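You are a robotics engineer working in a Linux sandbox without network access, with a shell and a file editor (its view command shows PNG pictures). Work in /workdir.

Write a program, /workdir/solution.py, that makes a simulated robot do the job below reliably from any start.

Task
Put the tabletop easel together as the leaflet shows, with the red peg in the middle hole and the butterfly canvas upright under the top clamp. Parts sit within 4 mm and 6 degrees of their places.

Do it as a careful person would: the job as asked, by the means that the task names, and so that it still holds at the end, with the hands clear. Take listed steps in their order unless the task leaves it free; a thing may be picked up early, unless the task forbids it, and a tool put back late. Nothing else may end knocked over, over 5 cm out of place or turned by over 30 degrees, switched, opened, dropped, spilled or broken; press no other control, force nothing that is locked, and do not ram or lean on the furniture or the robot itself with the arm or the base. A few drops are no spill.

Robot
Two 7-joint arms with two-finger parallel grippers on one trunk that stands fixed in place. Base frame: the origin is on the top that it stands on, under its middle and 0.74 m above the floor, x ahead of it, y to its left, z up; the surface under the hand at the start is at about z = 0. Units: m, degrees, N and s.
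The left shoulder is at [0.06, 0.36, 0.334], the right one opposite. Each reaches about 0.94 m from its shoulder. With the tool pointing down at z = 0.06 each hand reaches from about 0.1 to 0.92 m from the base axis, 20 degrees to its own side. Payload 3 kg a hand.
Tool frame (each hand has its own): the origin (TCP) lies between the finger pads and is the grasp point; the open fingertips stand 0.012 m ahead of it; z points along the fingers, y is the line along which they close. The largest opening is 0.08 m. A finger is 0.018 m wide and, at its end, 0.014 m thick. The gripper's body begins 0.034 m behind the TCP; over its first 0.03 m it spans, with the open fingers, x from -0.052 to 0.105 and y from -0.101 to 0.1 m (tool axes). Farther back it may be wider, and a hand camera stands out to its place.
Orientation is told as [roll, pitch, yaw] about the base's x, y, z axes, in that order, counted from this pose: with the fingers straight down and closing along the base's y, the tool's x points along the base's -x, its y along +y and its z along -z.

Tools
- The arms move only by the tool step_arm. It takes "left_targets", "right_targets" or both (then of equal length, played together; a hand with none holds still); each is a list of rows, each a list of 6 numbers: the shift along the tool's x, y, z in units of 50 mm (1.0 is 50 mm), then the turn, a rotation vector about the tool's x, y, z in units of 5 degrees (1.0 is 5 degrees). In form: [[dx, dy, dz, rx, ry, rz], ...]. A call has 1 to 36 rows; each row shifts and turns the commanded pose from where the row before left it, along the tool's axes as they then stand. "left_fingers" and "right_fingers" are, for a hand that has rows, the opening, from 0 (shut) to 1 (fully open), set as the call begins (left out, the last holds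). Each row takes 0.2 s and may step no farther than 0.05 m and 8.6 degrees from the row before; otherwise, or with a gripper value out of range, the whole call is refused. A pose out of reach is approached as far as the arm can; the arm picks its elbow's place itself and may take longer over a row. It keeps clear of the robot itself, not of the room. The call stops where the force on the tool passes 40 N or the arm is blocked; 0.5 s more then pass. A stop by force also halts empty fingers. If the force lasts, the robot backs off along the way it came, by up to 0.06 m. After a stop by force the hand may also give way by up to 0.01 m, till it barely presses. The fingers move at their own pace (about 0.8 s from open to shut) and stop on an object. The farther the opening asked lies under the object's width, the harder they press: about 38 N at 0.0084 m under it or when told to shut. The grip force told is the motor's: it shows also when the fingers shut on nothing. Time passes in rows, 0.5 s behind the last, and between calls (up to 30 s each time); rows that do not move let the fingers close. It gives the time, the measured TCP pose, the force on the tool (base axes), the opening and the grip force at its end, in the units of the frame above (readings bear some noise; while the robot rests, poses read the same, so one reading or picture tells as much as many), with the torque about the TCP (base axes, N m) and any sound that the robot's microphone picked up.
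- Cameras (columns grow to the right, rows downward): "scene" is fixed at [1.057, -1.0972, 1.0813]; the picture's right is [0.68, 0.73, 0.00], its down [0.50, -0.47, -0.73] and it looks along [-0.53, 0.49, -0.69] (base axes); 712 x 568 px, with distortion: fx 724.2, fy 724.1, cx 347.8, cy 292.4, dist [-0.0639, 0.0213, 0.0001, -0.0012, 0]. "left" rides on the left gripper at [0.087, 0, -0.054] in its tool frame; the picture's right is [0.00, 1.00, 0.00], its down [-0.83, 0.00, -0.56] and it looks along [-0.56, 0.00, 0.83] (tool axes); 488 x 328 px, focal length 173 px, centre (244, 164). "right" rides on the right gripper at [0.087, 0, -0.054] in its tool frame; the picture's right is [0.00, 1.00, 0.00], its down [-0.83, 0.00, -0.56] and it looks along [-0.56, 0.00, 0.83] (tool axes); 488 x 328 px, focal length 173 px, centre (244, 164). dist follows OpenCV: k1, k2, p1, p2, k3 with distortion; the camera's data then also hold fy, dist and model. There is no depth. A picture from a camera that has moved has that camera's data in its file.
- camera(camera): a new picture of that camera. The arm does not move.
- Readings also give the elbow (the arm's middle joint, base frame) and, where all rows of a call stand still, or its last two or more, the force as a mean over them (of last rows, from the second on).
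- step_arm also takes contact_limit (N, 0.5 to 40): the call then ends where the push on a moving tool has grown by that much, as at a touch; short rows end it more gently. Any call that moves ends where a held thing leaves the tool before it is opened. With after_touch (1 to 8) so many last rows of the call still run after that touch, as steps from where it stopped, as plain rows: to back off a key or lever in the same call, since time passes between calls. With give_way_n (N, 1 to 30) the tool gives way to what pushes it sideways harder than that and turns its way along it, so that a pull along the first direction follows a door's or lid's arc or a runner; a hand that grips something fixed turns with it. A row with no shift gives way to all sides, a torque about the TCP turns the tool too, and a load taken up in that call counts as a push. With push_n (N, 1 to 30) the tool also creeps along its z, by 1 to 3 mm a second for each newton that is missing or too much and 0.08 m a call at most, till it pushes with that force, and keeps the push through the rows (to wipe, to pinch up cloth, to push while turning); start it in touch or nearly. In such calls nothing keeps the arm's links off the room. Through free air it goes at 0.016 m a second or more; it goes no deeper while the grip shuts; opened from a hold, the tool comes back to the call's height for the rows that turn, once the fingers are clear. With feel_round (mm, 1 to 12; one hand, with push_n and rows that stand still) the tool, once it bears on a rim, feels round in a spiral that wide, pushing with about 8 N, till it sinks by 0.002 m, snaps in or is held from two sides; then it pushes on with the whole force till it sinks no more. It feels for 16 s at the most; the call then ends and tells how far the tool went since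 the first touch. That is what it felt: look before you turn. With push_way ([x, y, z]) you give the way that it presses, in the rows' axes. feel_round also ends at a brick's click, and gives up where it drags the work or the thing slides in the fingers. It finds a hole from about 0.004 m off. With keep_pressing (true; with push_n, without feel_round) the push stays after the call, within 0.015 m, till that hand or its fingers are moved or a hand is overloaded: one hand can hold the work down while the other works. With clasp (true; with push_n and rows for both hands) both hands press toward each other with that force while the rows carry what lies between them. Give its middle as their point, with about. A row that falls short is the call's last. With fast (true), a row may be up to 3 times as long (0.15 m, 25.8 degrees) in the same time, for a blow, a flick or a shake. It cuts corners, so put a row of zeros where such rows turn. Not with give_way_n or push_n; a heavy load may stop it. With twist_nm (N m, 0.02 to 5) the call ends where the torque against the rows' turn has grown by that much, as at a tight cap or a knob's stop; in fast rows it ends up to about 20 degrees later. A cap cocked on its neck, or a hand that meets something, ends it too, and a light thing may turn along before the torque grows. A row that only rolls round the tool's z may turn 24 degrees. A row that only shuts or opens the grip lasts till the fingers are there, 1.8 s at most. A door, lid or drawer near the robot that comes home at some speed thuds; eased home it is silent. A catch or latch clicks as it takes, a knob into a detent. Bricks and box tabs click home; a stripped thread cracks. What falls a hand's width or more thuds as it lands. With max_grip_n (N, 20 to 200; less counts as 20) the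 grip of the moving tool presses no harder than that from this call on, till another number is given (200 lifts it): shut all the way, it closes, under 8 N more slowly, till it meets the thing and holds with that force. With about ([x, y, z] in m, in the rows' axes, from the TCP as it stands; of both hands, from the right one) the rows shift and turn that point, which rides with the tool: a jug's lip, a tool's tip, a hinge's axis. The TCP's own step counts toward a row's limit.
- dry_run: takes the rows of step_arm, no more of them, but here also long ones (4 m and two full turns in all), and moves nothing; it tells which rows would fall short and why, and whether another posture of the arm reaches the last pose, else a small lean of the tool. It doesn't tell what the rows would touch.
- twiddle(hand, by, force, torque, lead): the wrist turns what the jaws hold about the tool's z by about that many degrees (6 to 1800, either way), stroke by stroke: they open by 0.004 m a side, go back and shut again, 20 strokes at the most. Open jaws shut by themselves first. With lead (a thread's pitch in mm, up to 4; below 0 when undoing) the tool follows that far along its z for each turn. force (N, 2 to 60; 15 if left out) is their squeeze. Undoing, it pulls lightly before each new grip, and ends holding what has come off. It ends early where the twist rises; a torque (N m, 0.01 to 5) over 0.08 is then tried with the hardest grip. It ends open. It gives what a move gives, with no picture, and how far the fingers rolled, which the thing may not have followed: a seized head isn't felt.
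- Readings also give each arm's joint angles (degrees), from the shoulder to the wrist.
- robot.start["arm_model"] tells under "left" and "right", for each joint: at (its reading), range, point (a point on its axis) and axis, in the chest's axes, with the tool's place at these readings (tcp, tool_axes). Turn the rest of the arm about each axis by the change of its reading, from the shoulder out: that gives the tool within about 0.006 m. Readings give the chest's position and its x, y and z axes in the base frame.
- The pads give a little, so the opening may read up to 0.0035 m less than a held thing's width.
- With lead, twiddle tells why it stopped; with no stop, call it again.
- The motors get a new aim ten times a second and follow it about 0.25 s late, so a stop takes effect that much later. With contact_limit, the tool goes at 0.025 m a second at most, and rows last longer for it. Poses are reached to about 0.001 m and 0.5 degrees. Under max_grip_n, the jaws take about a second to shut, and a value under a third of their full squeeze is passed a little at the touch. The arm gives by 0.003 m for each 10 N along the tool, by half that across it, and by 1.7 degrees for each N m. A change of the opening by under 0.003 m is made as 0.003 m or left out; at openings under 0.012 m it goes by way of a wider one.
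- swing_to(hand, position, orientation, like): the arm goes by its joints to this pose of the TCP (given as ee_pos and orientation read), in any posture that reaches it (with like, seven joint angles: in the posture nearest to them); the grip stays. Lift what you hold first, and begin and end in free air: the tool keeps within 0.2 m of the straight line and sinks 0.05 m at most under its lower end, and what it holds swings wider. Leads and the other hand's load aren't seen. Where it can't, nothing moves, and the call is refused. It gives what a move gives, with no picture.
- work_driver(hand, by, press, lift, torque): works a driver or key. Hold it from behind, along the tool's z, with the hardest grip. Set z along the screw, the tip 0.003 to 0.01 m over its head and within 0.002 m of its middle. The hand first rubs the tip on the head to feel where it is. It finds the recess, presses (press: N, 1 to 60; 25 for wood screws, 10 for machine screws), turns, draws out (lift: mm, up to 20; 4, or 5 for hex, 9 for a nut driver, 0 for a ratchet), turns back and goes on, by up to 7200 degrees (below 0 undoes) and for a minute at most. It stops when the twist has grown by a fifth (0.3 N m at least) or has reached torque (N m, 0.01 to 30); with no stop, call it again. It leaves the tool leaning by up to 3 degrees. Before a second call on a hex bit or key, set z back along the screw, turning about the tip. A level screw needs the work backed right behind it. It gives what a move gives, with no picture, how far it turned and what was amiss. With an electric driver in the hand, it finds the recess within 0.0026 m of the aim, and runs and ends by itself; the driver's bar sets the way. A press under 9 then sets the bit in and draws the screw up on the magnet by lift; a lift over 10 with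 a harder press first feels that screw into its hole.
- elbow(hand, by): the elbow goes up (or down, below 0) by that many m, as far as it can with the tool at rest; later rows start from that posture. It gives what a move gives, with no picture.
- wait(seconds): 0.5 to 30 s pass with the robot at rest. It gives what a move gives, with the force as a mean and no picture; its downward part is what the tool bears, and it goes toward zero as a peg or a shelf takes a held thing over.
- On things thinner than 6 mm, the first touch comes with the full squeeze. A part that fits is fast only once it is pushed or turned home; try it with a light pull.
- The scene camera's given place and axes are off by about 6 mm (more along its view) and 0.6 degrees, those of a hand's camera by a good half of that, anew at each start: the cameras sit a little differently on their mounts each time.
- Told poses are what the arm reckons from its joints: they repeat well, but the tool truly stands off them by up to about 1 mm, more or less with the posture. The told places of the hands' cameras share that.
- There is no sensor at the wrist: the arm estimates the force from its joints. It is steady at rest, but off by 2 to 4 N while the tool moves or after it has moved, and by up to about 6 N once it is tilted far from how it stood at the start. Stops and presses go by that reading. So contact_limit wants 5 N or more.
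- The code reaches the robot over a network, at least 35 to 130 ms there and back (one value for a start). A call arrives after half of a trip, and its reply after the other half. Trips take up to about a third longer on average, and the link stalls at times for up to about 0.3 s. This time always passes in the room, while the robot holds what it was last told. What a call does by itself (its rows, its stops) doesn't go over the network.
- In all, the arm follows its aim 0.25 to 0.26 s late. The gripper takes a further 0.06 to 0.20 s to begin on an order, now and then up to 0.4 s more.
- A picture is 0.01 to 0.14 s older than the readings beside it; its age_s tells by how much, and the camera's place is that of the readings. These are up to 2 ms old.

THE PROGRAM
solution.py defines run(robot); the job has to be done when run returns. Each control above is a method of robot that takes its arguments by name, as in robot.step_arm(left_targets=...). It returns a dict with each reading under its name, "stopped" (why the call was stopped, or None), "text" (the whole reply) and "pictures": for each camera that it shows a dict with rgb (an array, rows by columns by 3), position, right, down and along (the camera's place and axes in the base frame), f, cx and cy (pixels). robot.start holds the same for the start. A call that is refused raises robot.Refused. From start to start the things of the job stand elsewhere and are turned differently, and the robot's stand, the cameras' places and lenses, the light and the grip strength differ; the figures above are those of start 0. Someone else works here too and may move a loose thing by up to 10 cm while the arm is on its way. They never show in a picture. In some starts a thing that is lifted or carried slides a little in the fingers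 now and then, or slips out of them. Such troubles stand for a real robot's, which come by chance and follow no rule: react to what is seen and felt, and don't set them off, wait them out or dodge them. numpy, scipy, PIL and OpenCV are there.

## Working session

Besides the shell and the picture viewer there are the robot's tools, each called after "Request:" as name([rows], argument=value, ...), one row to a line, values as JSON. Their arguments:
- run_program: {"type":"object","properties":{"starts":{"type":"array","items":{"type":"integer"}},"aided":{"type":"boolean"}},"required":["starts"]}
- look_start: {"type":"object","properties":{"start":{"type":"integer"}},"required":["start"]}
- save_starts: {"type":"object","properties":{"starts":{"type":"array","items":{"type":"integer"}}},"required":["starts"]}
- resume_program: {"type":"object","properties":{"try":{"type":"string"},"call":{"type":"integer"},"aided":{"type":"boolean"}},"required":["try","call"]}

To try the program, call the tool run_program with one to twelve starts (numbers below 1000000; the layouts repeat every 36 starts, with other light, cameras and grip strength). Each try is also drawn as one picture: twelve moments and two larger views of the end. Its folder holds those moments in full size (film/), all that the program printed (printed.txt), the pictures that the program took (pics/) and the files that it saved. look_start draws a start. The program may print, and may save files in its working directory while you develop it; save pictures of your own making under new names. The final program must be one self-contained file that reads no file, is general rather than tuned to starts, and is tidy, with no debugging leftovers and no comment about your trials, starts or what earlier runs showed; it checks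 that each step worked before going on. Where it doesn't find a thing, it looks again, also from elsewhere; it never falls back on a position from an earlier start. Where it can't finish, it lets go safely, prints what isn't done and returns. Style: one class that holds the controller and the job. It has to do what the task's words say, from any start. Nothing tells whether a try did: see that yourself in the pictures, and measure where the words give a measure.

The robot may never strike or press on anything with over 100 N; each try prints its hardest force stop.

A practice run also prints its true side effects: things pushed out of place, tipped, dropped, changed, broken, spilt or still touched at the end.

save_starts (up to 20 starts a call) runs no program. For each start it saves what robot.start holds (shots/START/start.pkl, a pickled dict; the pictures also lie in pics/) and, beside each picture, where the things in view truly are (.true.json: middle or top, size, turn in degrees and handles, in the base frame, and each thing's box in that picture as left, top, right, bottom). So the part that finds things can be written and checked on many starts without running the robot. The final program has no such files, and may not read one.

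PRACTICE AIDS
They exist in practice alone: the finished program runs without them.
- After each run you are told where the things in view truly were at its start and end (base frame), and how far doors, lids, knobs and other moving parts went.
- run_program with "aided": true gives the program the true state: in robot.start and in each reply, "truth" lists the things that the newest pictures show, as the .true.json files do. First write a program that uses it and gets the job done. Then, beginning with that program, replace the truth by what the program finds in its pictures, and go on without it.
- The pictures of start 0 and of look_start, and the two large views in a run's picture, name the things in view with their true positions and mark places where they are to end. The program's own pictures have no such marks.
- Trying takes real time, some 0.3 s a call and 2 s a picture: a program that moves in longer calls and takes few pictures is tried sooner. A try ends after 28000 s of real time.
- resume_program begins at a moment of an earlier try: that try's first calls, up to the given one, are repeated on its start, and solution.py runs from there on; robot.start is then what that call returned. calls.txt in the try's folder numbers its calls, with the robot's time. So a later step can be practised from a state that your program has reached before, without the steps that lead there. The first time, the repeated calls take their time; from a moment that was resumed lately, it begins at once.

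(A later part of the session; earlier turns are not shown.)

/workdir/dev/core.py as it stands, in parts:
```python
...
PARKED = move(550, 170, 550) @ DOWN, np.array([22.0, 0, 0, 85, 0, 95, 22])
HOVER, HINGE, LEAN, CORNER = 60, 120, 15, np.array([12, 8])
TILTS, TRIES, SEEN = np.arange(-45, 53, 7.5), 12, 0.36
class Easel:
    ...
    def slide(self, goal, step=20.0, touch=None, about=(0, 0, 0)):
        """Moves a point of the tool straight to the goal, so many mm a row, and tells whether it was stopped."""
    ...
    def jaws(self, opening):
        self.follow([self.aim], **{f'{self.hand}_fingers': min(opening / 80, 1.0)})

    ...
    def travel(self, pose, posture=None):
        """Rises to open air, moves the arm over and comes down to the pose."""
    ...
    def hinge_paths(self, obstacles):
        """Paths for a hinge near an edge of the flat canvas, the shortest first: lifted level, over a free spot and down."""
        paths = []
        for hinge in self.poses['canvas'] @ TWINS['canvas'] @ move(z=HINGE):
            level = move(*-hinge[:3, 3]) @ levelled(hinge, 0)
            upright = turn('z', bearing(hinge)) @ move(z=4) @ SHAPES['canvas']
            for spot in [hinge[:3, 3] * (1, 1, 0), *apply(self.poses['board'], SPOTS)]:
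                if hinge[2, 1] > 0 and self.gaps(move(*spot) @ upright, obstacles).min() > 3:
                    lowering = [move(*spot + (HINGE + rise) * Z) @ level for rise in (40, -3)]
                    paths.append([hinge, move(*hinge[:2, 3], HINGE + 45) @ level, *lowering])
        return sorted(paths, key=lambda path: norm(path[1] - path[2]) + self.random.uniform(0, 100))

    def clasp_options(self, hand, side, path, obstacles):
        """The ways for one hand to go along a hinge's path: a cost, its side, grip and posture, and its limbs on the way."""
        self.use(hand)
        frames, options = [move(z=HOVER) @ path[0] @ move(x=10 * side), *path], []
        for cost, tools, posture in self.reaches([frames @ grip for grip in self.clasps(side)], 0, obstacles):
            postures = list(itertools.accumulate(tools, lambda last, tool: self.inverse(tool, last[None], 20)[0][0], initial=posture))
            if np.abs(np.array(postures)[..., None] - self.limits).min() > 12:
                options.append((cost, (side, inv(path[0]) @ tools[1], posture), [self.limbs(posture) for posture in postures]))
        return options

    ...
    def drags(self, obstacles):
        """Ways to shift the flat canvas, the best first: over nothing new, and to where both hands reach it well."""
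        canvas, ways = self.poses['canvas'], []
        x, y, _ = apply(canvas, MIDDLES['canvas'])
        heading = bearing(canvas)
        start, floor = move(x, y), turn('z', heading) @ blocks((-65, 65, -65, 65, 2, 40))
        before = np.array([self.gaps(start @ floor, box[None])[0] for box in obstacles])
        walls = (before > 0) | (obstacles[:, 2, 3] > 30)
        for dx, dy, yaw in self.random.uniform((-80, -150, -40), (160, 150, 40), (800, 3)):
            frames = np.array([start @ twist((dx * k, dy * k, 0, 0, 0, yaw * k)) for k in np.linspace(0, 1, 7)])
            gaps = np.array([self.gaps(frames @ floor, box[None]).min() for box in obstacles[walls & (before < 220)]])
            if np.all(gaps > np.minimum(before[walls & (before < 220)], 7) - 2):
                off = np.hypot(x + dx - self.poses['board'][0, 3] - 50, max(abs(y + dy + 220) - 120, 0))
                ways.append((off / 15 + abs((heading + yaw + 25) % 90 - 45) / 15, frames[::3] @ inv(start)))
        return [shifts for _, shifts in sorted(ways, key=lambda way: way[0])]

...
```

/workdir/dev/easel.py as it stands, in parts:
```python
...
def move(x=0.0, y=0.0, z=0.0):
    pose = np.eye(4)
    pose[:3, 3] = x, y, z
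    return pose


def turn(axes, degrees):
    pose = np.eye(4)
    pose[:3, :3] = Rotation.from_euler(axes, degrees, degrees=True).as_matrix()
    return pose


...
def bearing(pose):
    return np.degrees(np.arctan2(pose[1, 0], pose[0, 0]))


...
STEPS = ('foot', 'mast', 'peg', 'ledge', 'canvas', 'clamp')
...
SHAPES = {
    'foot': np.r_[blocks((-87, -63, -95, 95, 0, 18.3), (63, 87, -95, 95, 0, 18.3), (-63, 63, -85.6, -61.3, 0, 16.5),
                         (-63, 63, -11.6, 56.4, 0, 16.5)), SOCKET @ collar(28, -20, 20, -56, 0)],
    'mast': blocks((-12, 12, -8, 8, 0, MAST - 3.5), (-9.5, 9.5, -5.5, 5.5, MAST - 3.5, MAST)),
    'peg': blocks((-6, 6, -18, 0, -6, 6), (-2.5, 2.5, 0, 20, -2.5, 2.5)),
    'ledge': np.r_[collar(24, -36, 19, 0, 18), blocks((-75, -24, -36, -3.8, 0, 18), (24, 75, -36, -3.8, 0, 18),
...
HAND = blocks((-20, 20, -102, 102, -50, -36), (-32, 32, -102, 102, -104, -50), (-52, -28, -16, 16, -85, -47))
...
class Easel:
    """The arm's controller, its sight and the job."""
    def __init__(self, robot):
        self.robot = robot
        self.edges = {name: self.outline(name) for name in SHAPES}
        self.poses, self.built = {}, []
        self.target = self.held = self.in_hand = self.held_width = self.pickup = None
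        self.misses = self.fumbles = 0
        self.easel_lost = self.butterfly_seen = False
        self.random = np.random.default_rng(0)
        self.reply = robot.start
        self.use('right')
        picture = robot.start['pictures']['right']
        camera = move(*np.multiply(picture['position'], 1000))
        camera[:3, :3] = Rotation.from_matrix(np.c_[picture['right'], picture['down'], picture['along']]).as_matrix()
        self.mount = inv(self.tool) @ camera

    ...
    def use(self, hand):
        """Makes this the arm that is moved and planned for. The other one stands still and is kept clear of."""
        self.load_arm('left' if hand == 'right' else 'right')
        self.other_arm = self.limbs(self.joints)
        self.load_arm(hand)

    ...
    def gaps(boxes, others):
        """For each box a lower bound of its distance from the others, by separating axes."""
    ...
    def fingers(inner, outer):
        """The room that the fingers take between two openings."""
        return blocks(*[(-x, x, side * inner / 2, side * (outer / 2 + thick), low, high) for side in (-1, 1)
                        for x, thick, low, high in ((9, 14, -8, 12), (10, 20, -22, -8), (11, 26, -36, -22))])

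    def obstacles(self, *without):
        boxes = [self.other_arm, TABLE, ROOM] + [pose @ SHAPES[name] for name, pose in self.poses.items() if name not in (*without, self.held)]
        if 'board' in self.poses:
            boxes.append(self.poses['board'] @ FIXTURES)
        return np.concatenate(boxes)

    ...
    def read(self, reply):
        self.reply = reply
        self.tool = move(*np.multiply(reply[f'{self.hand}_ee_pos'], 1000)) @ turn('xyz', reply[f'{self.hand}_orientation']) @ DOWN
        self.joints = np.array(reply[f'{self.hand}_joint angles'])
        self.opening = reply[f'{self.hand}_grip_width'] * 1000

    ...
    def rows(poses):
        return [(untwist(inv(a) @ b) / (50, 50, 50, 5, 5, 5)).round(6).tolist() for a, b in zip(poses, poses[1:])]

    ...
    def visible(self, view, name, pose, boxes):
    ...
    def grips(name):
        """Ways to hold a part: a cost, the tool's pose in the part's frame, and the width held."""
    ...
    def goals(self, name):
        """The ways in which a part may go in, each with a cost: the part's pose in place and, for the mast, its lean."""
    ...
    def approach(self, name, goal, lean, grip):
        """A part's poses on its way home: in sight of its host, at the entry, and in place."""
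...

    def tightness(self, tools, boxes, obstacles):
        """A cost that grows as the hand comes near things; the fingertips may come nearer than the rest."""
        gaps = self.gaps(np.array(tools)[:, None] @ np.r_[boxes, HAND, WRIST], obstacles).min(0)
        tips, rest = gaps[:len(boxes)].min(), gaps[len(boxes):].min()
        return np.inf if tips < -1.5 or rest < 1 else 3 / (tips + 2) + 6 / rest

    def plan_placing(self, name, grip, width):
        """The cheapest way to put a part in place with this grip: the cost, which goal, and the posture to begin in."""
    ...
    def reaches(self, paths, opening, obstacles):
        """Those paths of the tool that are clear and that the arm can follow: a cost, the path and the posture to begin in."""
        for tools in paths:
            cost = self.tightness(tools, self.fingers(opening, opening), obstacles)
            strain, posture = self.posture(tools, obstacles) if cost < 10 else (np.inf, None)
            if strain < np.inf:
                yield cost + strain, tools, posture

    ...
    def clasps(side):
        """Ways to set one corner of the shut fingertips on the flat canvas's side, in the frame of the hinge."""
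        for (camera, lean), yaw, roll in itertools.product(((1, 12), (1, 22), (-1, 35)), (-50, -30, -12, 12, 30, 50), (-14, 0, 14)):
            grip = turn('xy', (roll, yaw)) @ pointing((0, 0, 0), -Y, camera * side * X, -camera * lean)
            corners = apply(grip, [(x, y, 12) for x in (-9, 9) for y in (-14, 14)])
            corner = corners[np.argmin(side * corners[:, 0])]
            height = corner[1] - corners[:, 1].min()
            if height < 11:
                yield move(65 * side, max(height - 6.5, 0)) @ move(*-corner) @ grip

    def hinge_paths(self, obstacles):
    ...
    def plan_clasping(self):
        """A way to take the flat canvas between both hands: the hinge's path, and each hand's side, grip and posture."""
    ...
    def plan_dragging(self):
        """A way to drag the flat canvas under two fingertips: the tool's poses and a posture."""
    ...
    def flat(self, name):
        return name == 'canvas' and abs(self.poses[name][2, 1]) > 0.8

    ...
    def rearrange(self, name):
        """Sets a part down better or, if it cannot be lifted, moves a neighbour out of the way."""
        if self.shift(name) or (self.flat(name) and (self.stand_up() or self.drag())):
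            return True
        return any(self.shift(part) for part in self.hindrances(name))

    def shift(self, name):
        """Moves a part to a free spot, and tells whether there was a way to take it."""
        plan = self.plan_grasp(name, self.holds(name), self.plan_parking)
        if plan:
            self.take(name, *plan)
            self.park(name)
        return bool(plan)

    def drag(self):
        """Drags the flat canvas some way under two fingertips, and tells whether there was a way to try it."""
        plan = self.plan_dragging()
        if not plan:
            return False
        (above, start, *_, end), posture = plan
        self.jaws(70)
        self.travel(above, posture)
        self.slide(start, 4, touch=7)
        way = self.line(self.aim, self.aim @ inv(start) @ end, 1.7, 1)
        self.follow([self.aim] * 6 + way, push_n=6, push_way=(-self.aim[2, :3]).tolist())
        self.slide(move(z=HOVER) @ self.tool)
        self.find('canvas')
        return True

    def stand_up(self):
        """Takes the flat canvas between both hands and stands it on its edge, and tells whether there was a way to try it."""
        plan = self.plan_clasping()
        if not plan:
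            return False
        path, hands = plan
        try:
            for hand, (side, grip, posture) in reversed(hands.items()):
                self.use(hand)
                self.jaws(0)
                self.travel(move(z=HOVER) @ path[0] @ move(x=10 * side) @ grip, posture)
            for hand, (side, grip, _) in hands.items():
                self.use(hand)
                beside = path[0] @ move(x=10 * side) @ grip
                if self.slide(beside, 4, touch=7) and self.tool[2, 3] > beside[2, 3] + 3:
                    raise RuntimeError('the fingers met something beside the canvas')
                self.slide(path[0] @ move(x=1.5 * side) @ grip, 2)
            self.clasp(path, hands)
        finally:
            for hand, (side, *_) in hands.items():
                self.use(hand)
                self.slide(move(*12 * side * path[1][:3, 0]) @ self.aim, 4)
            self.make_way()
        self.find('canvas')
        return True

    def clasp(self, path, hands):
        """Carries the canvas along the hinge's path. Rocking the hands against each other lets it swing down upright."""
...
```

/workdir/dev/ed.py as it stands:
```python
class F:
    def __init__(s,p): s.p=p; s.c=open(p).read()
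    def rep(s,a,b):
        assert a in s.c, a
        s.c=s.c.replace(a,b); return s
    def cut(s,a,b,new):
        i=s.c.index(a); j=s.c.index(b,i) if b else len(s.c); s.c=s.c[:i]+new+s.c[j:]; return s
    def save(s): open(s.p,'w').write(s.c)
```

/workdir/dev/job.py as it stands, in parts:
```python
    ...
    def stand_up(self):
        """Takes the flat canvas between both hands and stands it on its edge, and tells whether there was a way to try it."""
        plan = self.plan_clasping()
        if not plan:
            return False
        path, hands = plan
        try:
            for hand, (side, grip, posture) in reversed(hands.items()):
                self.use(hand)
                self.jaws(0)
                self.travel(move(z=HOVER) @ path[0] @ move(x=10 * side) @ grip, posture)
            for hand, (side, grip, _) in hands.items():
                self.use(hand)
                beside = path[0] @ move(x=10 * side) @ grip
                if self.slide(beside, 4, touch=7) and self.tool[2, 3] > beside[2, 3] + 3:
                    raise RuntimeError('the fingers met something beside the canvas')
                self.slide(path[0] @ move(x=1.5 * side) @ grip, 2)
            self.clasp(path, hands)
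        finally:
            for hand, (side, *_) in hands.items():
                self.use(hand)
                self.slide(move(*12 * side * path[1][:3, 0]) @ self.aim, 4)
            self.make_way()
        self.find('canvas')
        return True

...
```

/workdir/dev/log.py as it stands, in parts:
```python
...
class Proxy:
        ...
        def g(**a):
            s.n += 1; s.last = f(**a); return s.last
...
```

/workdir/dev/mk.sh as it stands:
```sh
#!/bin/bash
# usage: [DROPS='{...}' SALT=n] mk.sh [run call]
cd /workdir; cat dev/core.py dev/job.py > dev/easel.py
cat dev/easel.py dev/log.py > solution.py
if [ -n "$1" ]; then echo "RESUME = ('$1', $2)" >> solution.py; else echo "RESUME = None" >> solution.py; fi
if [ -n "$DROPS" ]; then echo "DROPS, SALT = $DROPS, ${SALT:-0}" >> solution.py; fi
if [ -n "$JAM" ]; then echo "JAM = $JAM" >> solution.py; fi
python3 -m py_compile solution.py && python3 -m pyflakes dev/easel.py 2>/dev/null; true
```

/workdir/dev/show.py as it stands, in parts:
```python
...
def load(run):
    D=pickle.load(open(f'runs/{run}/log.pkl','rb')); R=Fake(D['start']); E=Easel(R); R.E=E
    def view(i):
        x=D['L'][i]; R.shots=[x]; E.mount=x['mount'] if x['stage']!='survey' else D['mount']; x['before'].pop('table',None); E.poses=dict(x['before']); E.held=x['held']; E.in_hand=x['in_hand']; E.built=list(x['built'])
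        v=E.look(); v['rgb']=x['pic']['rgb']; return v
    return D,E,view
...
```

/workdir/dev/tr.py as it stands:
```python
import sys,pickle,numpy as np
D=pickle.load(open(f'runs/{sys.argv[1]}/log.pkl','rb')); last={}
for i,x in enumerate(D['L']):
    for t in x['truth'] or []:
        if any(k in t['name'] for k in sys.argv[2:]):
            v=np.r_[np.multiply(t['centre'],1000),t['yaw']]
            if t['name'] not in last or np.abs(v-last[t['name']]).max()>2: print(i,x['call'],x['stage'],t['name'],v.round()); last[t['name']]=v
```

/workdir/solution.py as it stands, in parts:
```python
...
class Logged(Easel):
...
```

```bash
cd /workdir; cat runs/068_start142/notes.txt | cut -c1-260 | head -40
```

```text
[144 stand_up] slide err [ 0.2 -0.1 -0.4 -0.   0.  -0. ] F [-0.4, 0.2, -0.2] w 0.0 q [-44  -7 -29 134  44  67  78] 
[144 stand_up] route None [2.88, 0.0] [[301, -771, 306], [398, -685, 395], [396, -473, 305], [399, -513, 292], [342, -600, 121]] 3.4
[152 stand_up] slide err [-0.1  0.1  0.1 -0.  -0.1 -0.2] F [1.8, -0.5, 1.7] w 0.0 q [ -28    8   -9  153  -25   33 -161] 
[153 stand_up] route None [3.63, 0.04] [[550, 169, 550], [601, 134, 491], [644, -66, 270], [493, -298, 157], [304, -421, 77]] 3.4
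[160 stand_up] STOP row 16 (left hand): the force on the tool changed by as much as was asked; the commanded pose now l [0.1, -1.2, 1.4] w 0.0 30.6 at [ 303. -421.   21.] t 385.5
[160 stand_up] slide err [ 0.1  0.9  0.1 -0.   0.1 -0.1] F [0.1, -1.2, 1.4] w 0.0 q [  44   76   38   70  -46   15 -185] STOPPED
[161 stand_up] slide err [-0.4 -1.1 -0.4 -0.  -0.  -0. ] F [0.2, -1.8, 0.8] w 0.0 q [  43   74   37   74  -48   13 -184] 
[162 stand_up] slide err [-0.   0.   0.1  0.1  0.  -0. ] F [1.2, 0.7, 0.3] w 0.0 q [ -28    9  -10  152  -25   33 -162] 
[163 stand_up] slide err [-0.1  0.6  0.  -0.  -0.  -0. ] F [0.4, -0.8, -0.1] w 0.0 q [  41   70   38   77  -47   14 -182] 
[163 stand_up] route None [2.92, 0.0] [[302, -409, 52], [511, -207, 120], [548, 121, 468], [542, 1, 543], [550, 170, 550]] 3.1
[169 stand_up] TROUBLE the fingers met something beside the canvas
[171 start] slide err [-0.7 -0.2  0.4  0.1  0.1 -0. ] F [1.7, -0.8, -0.1] w 14.0 q [ -28   -2   -9  152  -22   43 -166] 
[173 stand_up] slide err [ 0.6  0.1 -0.3  0.   0.  -0. ] F [1.4, -0.1, -0.8] w 0.0 q [ -28   -3   -9  152  -22   45 -166] 
[175 stand_up] slide err [-0.1  0.3  0.1 -0.  -0.1 -0.1] F [1.4, -0.4, 0.5] w 0.0 q [ -28    8  -10  153  -25   33 -161] 
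[176 stand_up] route None [2.76, 0.0] [[551, 171, 550], [618, 91, 471], [585, -126, 289], [472, -297, 119], [304, -421, 77]] 2.9
[183 stand_up] STOP row 15 (left hand): the force on the tool changed by as much as was asked; the commanded pose now l [0.6, -0.6, 1.6] w 0.0 30.5 at [ 304. -421.   21.] t 433.6
[183 stand_up] slide err [ 0.1 -0.3  0.   0.2  0.1  0.1] F [0.6, -0.6, 1.6] w 0.0 q [  44   76   38   70  -47   15 -185] STOPPED
[184 stand_up] slide err [ 0.1  0.  -0.2  0.   0.1 -0. ] F [0.0, -2.8, 0.3] w 0.0 q [  43   74   36   74  -48   13 -183] 
[185 stand_up] slide err [ 0.2  0.3  0.   0.1  0.  -0. ] F [2.0, -0.6, -0.2] w 0.0 q [ -28    9  -10  151  -25   33 -162] 
[186 stand_up] slide err [-0.3  0.2  0.2  0.   0.   0. ] F [0.4, 0.2, -1.4] w 0.0 q [  41   70   38   77  -48   14 -182] 
[186 stand_up] route None [2.76, 0.0] [[302, -409, 51], [438, -332, 118], [583, -76, 225], [598, 133, 393], [550, 170, 550]] 3.1
[193 stand_up] TROUBLE the fingers met something beside the canvas
[195 start] slide err [-0.5 -0.1  0.1  0.1  0.1 -0. ] F [1.6, 0.8, -0.6] w 14.0 q [ -28   -2  -10  152  -22   43 -166] 
[197 start] slide err [ 0.2  0.2  0.3  0.  -0.1 -0. ] F [1.7, -0.8, -1.0] w 28.0 q [ -27  -11   -9  150  -20   53 -169] 
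```

View /workdir/runs/068_start142/film.png

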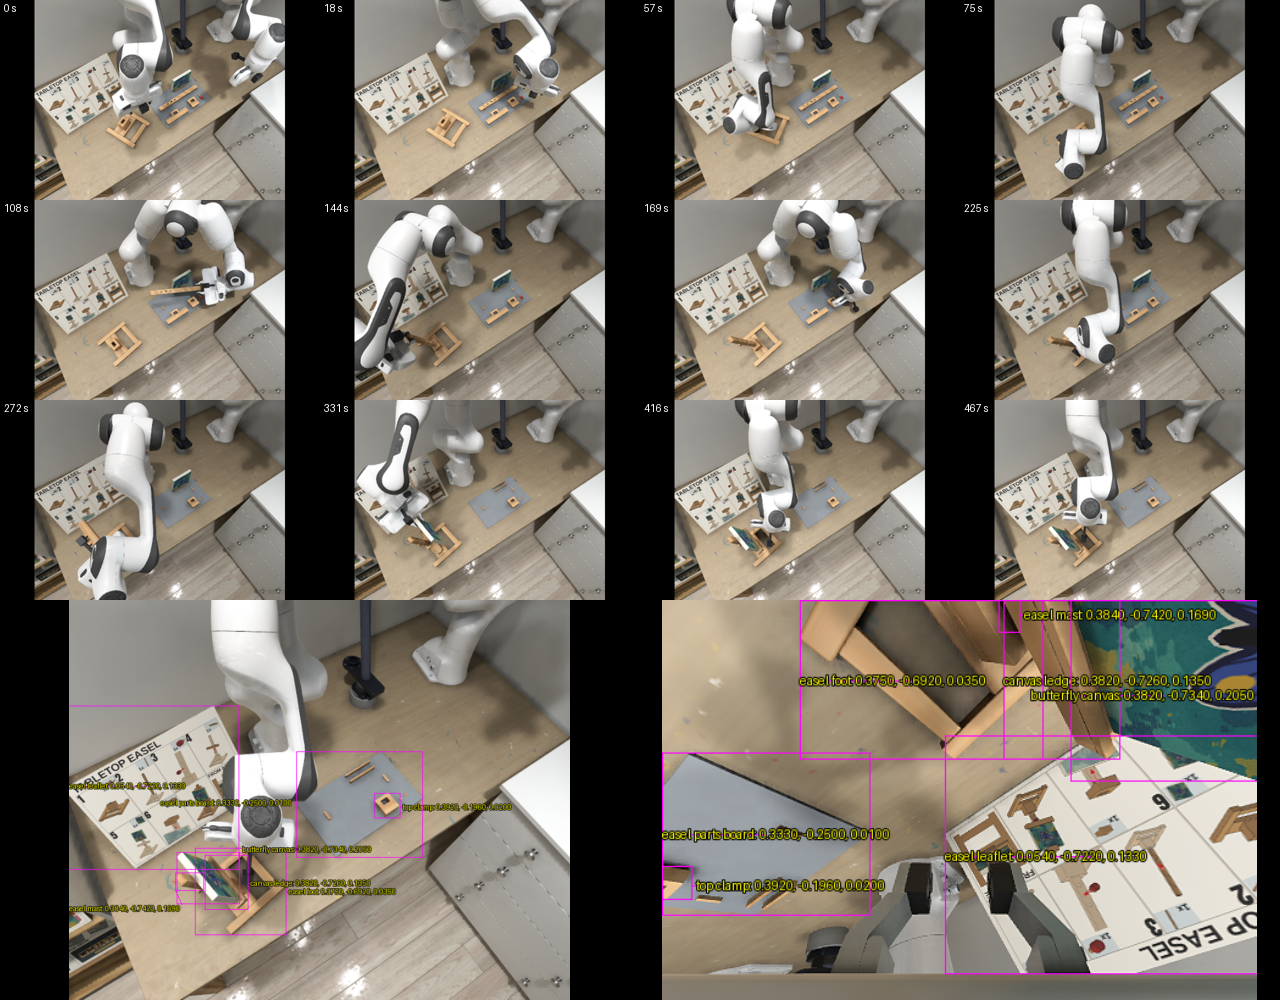

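```bash
cd /workdir; cp dev/easel.py dev/easel_old.py; python3 - <<'P'
import sys; sys.path.insert(0,'dev')
from ed import F
f=F('dev/core.py')
f.rep('''    def tightness(self, tools, boxes, obstacles):''','''    def tightness(self, tools, boxes, obstacles, least=-1.5):''')
f.rep("np.inf if tips < -1.5 or rest < 1","np.inf if tips < least or rest < 1")
f.rep("""            cost = self.tightness(tools, self.fingers(opening, opening), obstacles)
            strain, posture = self.posture(tools, obstacles) if cost < 10 else (np.inf, None)""","""            cost = self.tightness(tools, self.fingers(opening, opening), obstacles, 1)
            strain, posture = self.posture(tools, obstacles) if cost < np.inf else (np.inf, None)""")
f.rep("""            if height < 11:
                yield move(65 * side, max(height - 6.5, 0)) @ move(*-corner) @ grip
""","""            # The fingertips pass just over the table, or just over the board if that lies beside the canvas.
            for lift in {max(height + floor - 8.5, 0) for floor in (2, 7.7)}:
                if lift < 4.5:
                    yield move(65 * side, lift) @ move(*-corner) @ grip
""")
f.rep("self.easel_lost = self.butterfly_seen = False","self.easel_lost = self.butterfly_seen = self.clasp_failed = False")
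f.save()
f=F('dev/job.py')
f.rep("""        if self.shift(name) or (self.flat(name) and (self.stand_up() or self.drag())):
""","""        ways = (self.drag, self.stand_up) if self.clasp_failed else (self.stand_up, self.drag)
        if self.shift(name) or (self.flat(name) and any(way() for way in ways)):
""")
f.rep("""        (above, start, *_, end), posture = plan
""","""        (above, start, *_, end), posture = plan
        self.clasp_failed = False
""")
f.rep("""        path, hands = plan
        try:
""","""        path, hands = plan
        self.clasp_failed = True
        try:
""")
f.rep("""            self.clasp(path, hands)
        finally:""","""            self.clasp(path, hands)
            self.clasp_failed = False
        finally:""")
f.save()
P
dev/mk.sh; cat > dev/t101.py <<'P'
from show import *
import easel_old
D,E,view=load('065_start142'); c=[k for k,s in D['snaps'].items() if len(s['built'])==4][0]
O=easel_old.Easel(E.robot)
for X_ in (E,O): X_.__dict__.update(D['snaps'][c]); X_.read(D['L'][-1]['read']); X_.use('right')
print([ (s,len(list(E.clasps(s))),len(list(O.clasps(s)))) for s in (1,-1)])
rng=np.random.default_rng(int(sys.argv[1])); cases=[(382,-503,-172)] if sys.argv[1]=='0' else []
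while len(cases)<12:
    x,y,yaw=rng.uniform((240,-530,0),(460,-480,90)); T=move(x,y,9)@turn('z',yaw)@turn('x',-90)@move(z=-65)
    if E.gaps(T@SHAPES['canvas'],E.obstacles('canvas')[len(E.other_arm)+1:]).min()>0: cases.append((x,y,yaw))
for x,y,yaw in cases:
    E.poses['canvas']=O.poses['canvas']=move(x,y,8.5)@turn('z',yaw)@turn('x',-90)@move(z=-65); out=[]
    for X_ in (O,E):
        t=time.time(); p=X_.plan_clasping(); X_.use('right')
        if p:
            obs=X_.obstacles('canvas')[len(E.other_arm)+1:]
            out.append([round(float(X_.gaps(p[0][0]@move(x=10*s)@g@X_.fingers(0,0),obs).min()),1) for s,g,_ in p[1].values()])
        else: out.append(None)
        out.append(round(time.time()-t))
    d=E.plan_dragging()
    print(round(x),round(y),round(yaw),out,'drag',d and (d[0][-1][:3,3].round(),round(bearing(d[0][-1]@inv(d[0][1])))),flush=True)
P
(OMP_NUM_THREADS=1 python3 dev/t101.py 0 > v/a.txt 2>&1 & OMP_NUM_THREADS=1 python3 dev/t101.py 1 > v/b.txt 2>&1; wait); cat v/a.txt v/b.txt
```

```text
[(1, 54, 42), (-1, 54, 42)]
382 -503 -172 [[-4.3, -6.0], 1, [-4.3, -3.4], 1] drag (array([ 373., -500.,   34.]), 0)
380 -517 4 [None, 14, None, 17] drag (array([ 416., -502.,   34.]), 15)
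446 -489 0 [None, 19, None, 26] drag (array([ 402., -491.,   35.]), 5)
306 -509 3 [[-4.3, -6.4], 5, [-4.3, -3.7], 2] drag (array([ 450., -495.,   34.]), 11)
375 -511 90 [[-4.3, -3.5], 6, [-4.3, -3.5], 5] drag (array([ 437., -492.,   34.]), 15)
391 -511 12 [None, 14, None, 18] drag (array([ 483., -479.,   34.]), 8)
371 -513 35 [None, 14, [1.4, 15.0], 3] drag (array([ 372., -493.,   34.]), -32)
314 -522 41 [[-2.0, 46.0], 5, [-2.0, 46.0], 10] drag (array([ 372., -504.,   34.]), -33)
415 -518 5 [None, 16, None, 20] drag (array([ 434., -498.,   34.]), 15)
329 -520 8 [None, 11, None, 13] drag (array([ 451., -496.,   34.]), 11)
263 -499 83 [[-4.3, 4.6], 5, None, 26] drag (array([ 346., -509.,   34.]), 26)
334 -499 90 [None, 23, None, 30] drag (array([ 394., -507.,   34.]), 18)
[(1, 54, 42), (-1, 54, 42)]
285 -517 68 [None, 11, None, 15] drag (array([ 444., -493.,   34.]), 31)
302 -506 88 [[-4.3, -6.3], 6, [-4.3, -3.3], 5] drag (array([ 405., -496.,   34.]), 11)
301 -522 87 [None, 20, None, 24] drag (array([ 366., -499.,   34.]), 13)
411 -499 83 [[2.9, 44.9], 5, [1.4, 4.5], 10] drag (array([ 387., -503.,   34.]), 21)
254 -498 77 [[-1.8, 2.5], 3, [-1.8, 2.5], 2] drag (array([ 406., -499.,   34.]), 26)
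282 -526 77 [None, 15, None, 18] drag (array([ 394., -503.,   34.]), 28)
245 -496 83 [None, 19, None, 26] drag (array([ 370., -504.,   34.]), 25)
276 -511 29 [None, 10, None, 14] drag (array([ 374., -493.,   34.]), -17)
241 -517 38 [None, 11, None, 15] drag (array([ 383., -500.,   34.]), -20)
315 -503 18 [[-1.4, 4.3], 11, [1.4, 4.3], 13] drag (array([ 410., -494.,   34.]), -7)
256 -517 69 [None, 13, None, 15] drag (array([ 369., -492.,   34.]), 25)
264 -520 26 [None, 11, None, 16] drag (array([ 389., -501.,   34.]), -14)
```

```bash
cd /workdir; python3 - <<'P'
import sys; sys.path.insert(0,'dev')
from ed import F
f=F('dev/core.py')
f.rep("""        frames, options = [move(z=HOVER) @ path[0] @ move(x=10 * side), *path], []
""","""        beside, options = path[0] @ move(x=BESIDE * side), []
        frames = [move(z=HOVER) @ beside, beside, *path]
""")
f.rep("inv(path[0]) @ tools[1], posture)","inv(beside) @ tools[1], posture)")
f.rep("HOVER, HINGE, LEAN, CORNER = 60, 120, 15,","HOVER, HINGE, BESIDE, LEAN, CORNER = 60, 120, 6, 15,")
f.save()
f=F('dev/job.py')
f.rep("move(z=HOVER) @ path[0] @ move(x=10 * side) @ grip","move(z=HOVER) @ path[0] @ move(x=BESIDE * side) @ grip")
f.rep("beside = path[0] @ move(x=10 * side) @ grip","beside = path[0] @ move(x=BESIDE * side) @ grip")
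f.save()
P
dev/mk.sh; cat > dev/t102.py <<'P'
from show import *
D,E,view=load(sys.argv[1]); c=[k for k,s in D['snaps'].items() if len(s['built'])==4][0]
E.__dict__.update(D['snaps'][c]); E.read(D['L'][-1]['read']); E.use('right'); bx=E.poses['board'][0,3]
print('board',E.poses['board'][:3,3].round(),round(bearing(E.poses['board'])))
for dx in (-60,0,50,100):
  for yaw in (-15,0,15,30):
    best=None
    for y in range(-540,-440,4):
        T=move(bx+dx,y,8.5)@turn('z',yaw)@turn('x',-90)@move(z=-65); g=E.gaps(move(z=-3)@T@SHAPES['canvas'],E.obstacles('canvas')[len(E.other_arm)+1:]).min()
        if best is None or g>best[0]: best=g,y,T
    if best[0]<0: continue
    E.poses['canvas']=best[2]; obs=E.obstacles('canvas')[len(E.other_arm):]; out=[]; seen=set()
    for path in E.hinge_paths(obs):
        key=round(bearing(path[0])),round(path[0][0,3]),
        if key in seen or norm((path[1]-path[2])[:2,3])>1: continue
        seen.add(key)
        for side in (1,-1):
            Lo=E.clasp_options('left',-side,path,obs); Ro=E.clasp_options('right',side,path,obs) if Lo else []
            ok=sum(all(E.gaps(*l).min()>12 for l in zip(a[2],b[2])) for a in Lo for b in Ro)
            nat=side==(1 if path[0][1,0]<0 else -1)
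            if Lo: out.append(f"{key[0]}{'n' if nat else 'x'}:{len(Lo)}/{len(Ro)}/{ok}")
    E.use('right'); print(dx,yaw,best[1],round(best[0]),out,flush=True)
P
(OMP_NUM_THREADS=1 python3 dev/t102.py 065_start142 > v/a.txt 2>&1 & OMP_NUM_THREADS=1 python3 dev/t102.py 065_start149 > v/b.txt 2>&1; wait); cat v/a.txt v/b.txt
```

```text
board [ 334. -252.    0.] 92
-60 -15 -520 15 ['75n:5/0/0']
-60 0 -516 25 ['90n:2/0/0', '-90n:1/4/0']
-60 15 -524 22 ['-165n:4/0/0']
-60 30 -524 12 ['-150n:8/0/0', '120n:2/28/0']
0 -15 -512 9 ['-105n:3/8/0', '75n:2/0/0']
0 0 -512 21 ['90n:2/0/0']
0 15 -516 15 ['-75n:1/0/0']
0 30 -520 8 ['-150n:3/0/0', '120n:6/15/3']
50 -15 -504 1 ['165n:4/46/0', '-105n:6/15/9']
50 0 -504 14 ['-90n:4/8/0']
50 15 -512 15 ['-75n:8/0/0']
50 30 -512 5 ['-60n:1/0/0']
100 -15 -504 5 ['-105n:1/18/8', '165n:3/45/23']
100 0 -500 15 ['180n:8/47/25']
100 15 -500 12 ['-75n:4/0/0', '105n:5/46/198', '-165x:1/43/1']
100 30 -500 1 ['-60n:5/0/0']
board [ 253. -209.    0.] 93
-60 -15 -528 6 []
-60 0 -528 13 ['90n:1/0/0']
-60 15 -524 20 ['105n:1/0/0', '-165n:3/0/0']
-60 30 -516 18 ['-150n:3/0/0']
0 -15 -492 31 ['-105n:1/2/0', '75n:19/0/0']
0 0 -488 37 ['180x:7/0/0', '90n:30/10/40', '-90n:1/2/0']
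0 15 -496 33 ['-165n:17/0/0', '105n:17/21/26']
0 30 -492 25 ['-150n:22/0/0', '120n:8/28/0']
50 -15 -480 21 ['-105n:6/4/0', '75n:21/1/9']
50 0 -480 35 ['-90n:7/3/2', '90n:39/13/213', '180x:4/0/0']
50 15 -488 34 ['-165n:13/0/0', '105n:29/39/337', '-75n:2/3/0']
50 30 -492 26 ['120n:22/47/171', '-150n:21/0/0']
100 -15 -484 28 ['165n:4/47/0', '75n:7/8/50', '-105n:23/5/27']
100 0 -480 36 ['-90n:26/10/34', '90n:26/41/660']
100 15 -480 33 ['-165n:9/0/0', '105n:40/49/874', '-75n:13/13/6']
100 30 -480 21 ['120n:11/53/122', '-60n:3/0/0', '-150n:19/0/0']
```

```bash
cd /workdir; python3 - <<'P'
import sys; sys.path.insert(0,'dev')
from ed import F
f=F('dev/core.py')
f.rep("off = np.hypot(x + dx - self.poses['board'][0, 3] - 50,","off = np.hypot(x + dx - self.poses['board'][0, 3] - 85,")
f.rep("""                if hinge[2, 1] > 0 and self.gaps(move(*spot) @ upright, obstacles).min() > 3:
""","""                inland = spot[0] < self.poses['board'][0, 3] + 100
                if hinge[2, 1] > 0 and inland and self.gaps(move(*spot) @ upright, obstacles).min() > 3:
""")
f.save()
P
cat > dev/hack2.py <<'P'

_put = Logged.put
def _topple(s, name):
    if name != 'canvas' or getattr(s, 'toppled', 0): return _put(s, name)
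    s.toppled = 1; x, y, yaw = TOPPLE; options = []
    for spin, lean in ((0, -1), (180, 1)):
        pose = move(x, y, 9) @ turn('z', yaw + spin) @ turn('x', 22 * lean); tool = pose @ inv(s.in_hand)
        cost, q = s.posture([move(z=60) @ tool, tool], s.obstacles()); options.append((cost, tool, q))
    _, tool, q = min(options, key=lambda o: o[0])
    s.travel(move(z=40) @ tool, q); s.slide(tool, 4); s.held = None; s.poses.pop('canvas'); s.jaws(80); s.slide(s.aim @ move(z=-70), 10)
    raise RuntimeError('toppled on purpose')
Logged.put = _topple
P
dev/mk.sh 065_start142 130; cat dev/hack2.py >> solution.py; echo "TOPPLE = (375, -578, 5)" >> solution.py
```

```text
(no output)
```

Request:
resume_program(try="065_start142", call=130, aided=true)

```text
start 142: the program ran to its end; ended at 761 s after 166 calls; force stops 0; side effects: none; picture: runs/069_start142/film.png
truly, at the start (base frame, m): easel foot middle [0.316, -0.604, 0.035], turned 116.0 degrees; easel mast middle [0.318, -0.252, 0.021], turned -178.0 degrees; ledge peg middle [0.382, -0.129, 0.015], turned 92.0 degrees; canvas ledge middle [0.401, -0.329, 0.019], turned 92.0 degrees; butterfly canvas middle [0.251, -0.195, 0.071], turned 92.0 degrees; top clamp middle [0.392, -0.197, 0.02], turned 92.0 degrees; easel parts board middle [0.333, -0.252, 0.01], turned 92.0 degrees; easel leaflet middle [0.054, -0.722, 0.133], turned 95.0 degrees
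truly, at the end (base frame, m): easel foot middle [0.375, -0.692, 0.035], turned -169.0 degrees; easel mast middle [0.384, -0.742, 0.169], turned -169.0 degrees; ledge peg middle [0.381, -0.723, 0.114], turned -164.0 degrees; canvas ledge middle [0.382, -0.726, 0.135], turned -170.0 degrees; butterfly canvas middle [0.382, -0.734, 0.205], turned -170.0 degrees; top clamp middle [0.387, -0.757, 0.272], turned -169.0 degrees; easel parts board middle [0.333, -0.252, 0.01], turned 92.0 degrees
Setback: toppled on purpose.
The easel is put together.
built 6 cpu 153
```

```bash
cd /workdir; grep -n "PROBE [lmfst]\|TROUBLE\|SOUND\|BEGIN\|STOP \|drag\|grip" runs/069_start142/notes.txt | cut -c1-170 | head -60; python3 dev/tr.py 069_start142 canvas | cut -c1-200 | grep -v "canvas ledge"
```

```text
10:[141 pick_up canvas] BEGIN
11:[141 find canvas] BEGIN
16:[147 search] PROBE found 0.76
21:[156 search] PROBE found 0.73
22:[156 pick_up canvas] grip plan_placing 0
23:[156 pick_up canvas] grip plan_parking 0
24:[159 drag] slide err [-0.6 -0.1 -0.  -0.   0.1 -0.1] F [1.6, 0.7, 1.6] w 69.6 q [-18  20  -7 144   6  44  -2] 
25:[162 drag] slide err [-1.   0.2  0.8  0.1 -0.1  0.2] F [2.3, -0.1, 0.3] w 69.6 q [-12  19  -4 132  -2  58  -4] 
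26:[162 find canvas] BEGIN
31:[168 search] PROBE found 0.68
36:[177 search] PROBE found 0.73
37:[177 pick_up canvas] grip plan_placing 0
38:[177 pick_up canvas] grip plan_parking 0
63:[215 find canvas] BEGIN
71:[227 search] PROBE found 0.55
76:[236 search] PROBE found 0.61
77:[236 pick_up canvas] grip plan_placing [  47.    0.  113.   -0. -155.   -0.] [0. 0. 0.] 17 39 [  15.   -5.   -4.  163.  -74.   70. -204.] 0
91:[249 put canvas] BEGIN
100:[258 measure_load] PROBE load 0.86 0.87
101:[258 measure_load] PROBE slid [-0.1 -0.8 -0.1 -0.  -0.4 -0. ] 0.86
105:[260 put canvas] STOP row 13 : the force on the tool changed by as much as was asked; the commanded pose now  [0.7, 0.8, 1.2] w 16.4 38.5 at [ 338. -752.  252.] t 675
107:[260 put canvas] PROBE lower -10 [-0.5  0.9 -0.6] True
112:[263 release canvas] PROBE misplacement canvas 0.25 0.86
113:[263 pick_up clamp] BEGIN
114:[263 pick_up clamp] grip plan_placing [  12.   -8.   17.   -0. -148.   -0.] [0. 0. 0.] 55 77 [ 22.  10.  13. 147. -38.  49. -24.] 1
128:[275 put clamp] BEGIN
134:[282 measure_load] PROBE load 0.72 0.73
135:[282 measure_load] PROBE slid [ 0.2 -0.5  0.2  0.   0.5  0.1] 0.72
140:[284 put clamp] PROBE lower 37.5 [ 0.5  0.6 38.1] False
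142:[285 put clamp] PROBE lower 33.5 [ 0.1  0.2 33.8] False
144:[286 put clamp] PROBE lower 5 [0.5 0.3 5.2] False
145:[287 put clamp] STOP row 8 : the force on the tool changed by as much as was asked; the commanded pose now l [-0.1, 0.8, 1.2] w 54.2 39.3 at [ 376. -762.  283.] t 750
147:[287 put clamp] PROBE lower -10 [ 0.4  0.6 -0.5] True
152:[290 release clamp] PROBE misplacement clamp 0.22 0.78
153:[290 inspect] BEGIN
159:[296 inspect] PROBE misplacement mast 0.21 0.74
161:[296 inspect] PROBE misplacement peg 0.12 0.61
163:[296 inspect] PROBE misplacement ledge 0.27 0.65
165:[296 inspect] PROBE misplacement canvas 0.49 0.73
167:[296 inspect] PROBE misplacement clamp 0.17 0.77
0 139 start butterfly canvas [ 374. -509.    9.    2.]
7 165 find canvas butterfly canvas [ 411. -503.    9.    6.]
13 222 find canvas butterfly canvas [ 383. -503.   65. -176.]
22 258 put canvas butterfly canvas [ 374. -695.  240. -170.]
23 263 release canvas butterfly canvas [ 382. -734.  205. -170.]
```

```bash
cd /workdir; dev/mk.sh; cat > dev/t103.py <<'P'
from show import *
D,E,view=load('065_start142'); v0=view(len(D['L'])-1); P=dict(D['poses'])
for n,name in enumerate(STEPS):
    if not n: continue
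    E.built=list(STEPS[:n]); E.poses={k:p for k,p in P.items() if k in E.built or k in('board','leaflet')}; rows={}
    for c,g,w in E.grips(name):
        cost,index,_=E.plan_placing(name,g,w)
        if np.isinf(cost): rows.setdefault('none',[]).append(round(c,1)); continue
        _,goal,lean=E.goals(name)[index]; pose=E.approach(name,goal,lean,g)[0]; tool=pose@g
        v={**v0,'tool':tool,'hand':tool@np.r_[HAND,E.fingers(w-2,w+4)]}
        boxes=np.concatenate([E.poses[k]@SHAPES[k] for k in E.built]+[pose@SHAPES[name]])
        cnt=[len(E.visible(v,k,E.poses[k],boxes)) for k in E.built]; own=len(E.visible(v,name,pose,boxes))
        key=(round(np.degrees(np.arcsin(-g[2,2]))),tuple(np.sign(g[:2,0].round(2)).astype(int).tolist()),index)
        rows.setdefault(key,[]).append((cnt[0],sum(cnt),own))
    print(name)
    for k,r in rows.items(): print('  ',k,len(r) if k=='none' else np.min(r,0))
P
OMP_NUM_THREADS=1 python3 dev/t103.py
```

```text
mast
   (52, (1, 0), 0) [196 196 197]
   (45, (1, 0), 0) [197 197 165]
   (35, (1, 0), 0) [192 192 137]
   (52, (-1, 0), 2) [192 192 197]
   (45, (-1, 0), 2) [197 197 165]
   (35, (-1, 0), 3) [192 192 137]
   (52, (0, 1), 0) [173 173 234]
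   (45, (0, 1), 0) [156 156 177]
   none 10
   (35, (0, 1), 0) [161 161 147]
   (52, (0, -1), 3) [173 173 234]
   (45, (0, -1), 3) [156 156 177]
   (35, (0, -1), 3) [161 161 147]
peg
   (65, (0, -1), 0) [ 988 1242   39]
   (70, (0, -1), 0) [ 970 1217   41]
   none 2
ledge
   (45, (1, 0), 0) [139 472 349]
   none 16
   (52, (1, 0), 0) [149 414 327]
   (60, (1, 0), 0) [140 403 304]
   (45, (-1, 0), 0) [131 458 349]
   (52, (-1, 0), 0) [134 387 328]
   (60, (-1, 0), 0) [129 381 305]
canvas
   (40, (1, 0), 0) [112 628 136]
   (48, (1, 0), 0) [131 672 132]
   (56, (1, 0), 0) [116 687 130]
   (65, (1, 0), 0) [102 709 111]
   (40, (-1, 0), 0) [106 599 136]
   (48, (-1, 0), 0) [124 618 132]
   (56, (-1, 0), 0) [140 586 130]
   (65, (-1, 0), 0) [144 618 111]
clamp
   (48, (1, 0), 0) [110 460 156]
   (58, (1, 0), 0) [105 500 215]
   (70, (1, 0), 0) [159 625 213]
   (82, (1, 0), 0) [218 824 208]
   (48, (-1, 0), 0) [101 439 144]
   (58, (-1, 0), 0) [108 497 205]
   (70, (-1, 0), 0) [167 619 205]
   (82, (-1, 0), 0) [228 820 204]
   (48, (0, 1), 0) [ 49 589 152]
   (58, (0, 1), 0) [142 688 199]
   (70, (0, 1), 0) [194 749 199]
   (82, (0, 1), 0) [252 615 194]
   (48, (0, -1), 0) [ 13 128 150]
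   (58, (0, -1), 0) [ 16  98 205]
   (70, (0, -1), 0) [129 212 204]
   (82, (0, -1), 0) [230 325 186]
```

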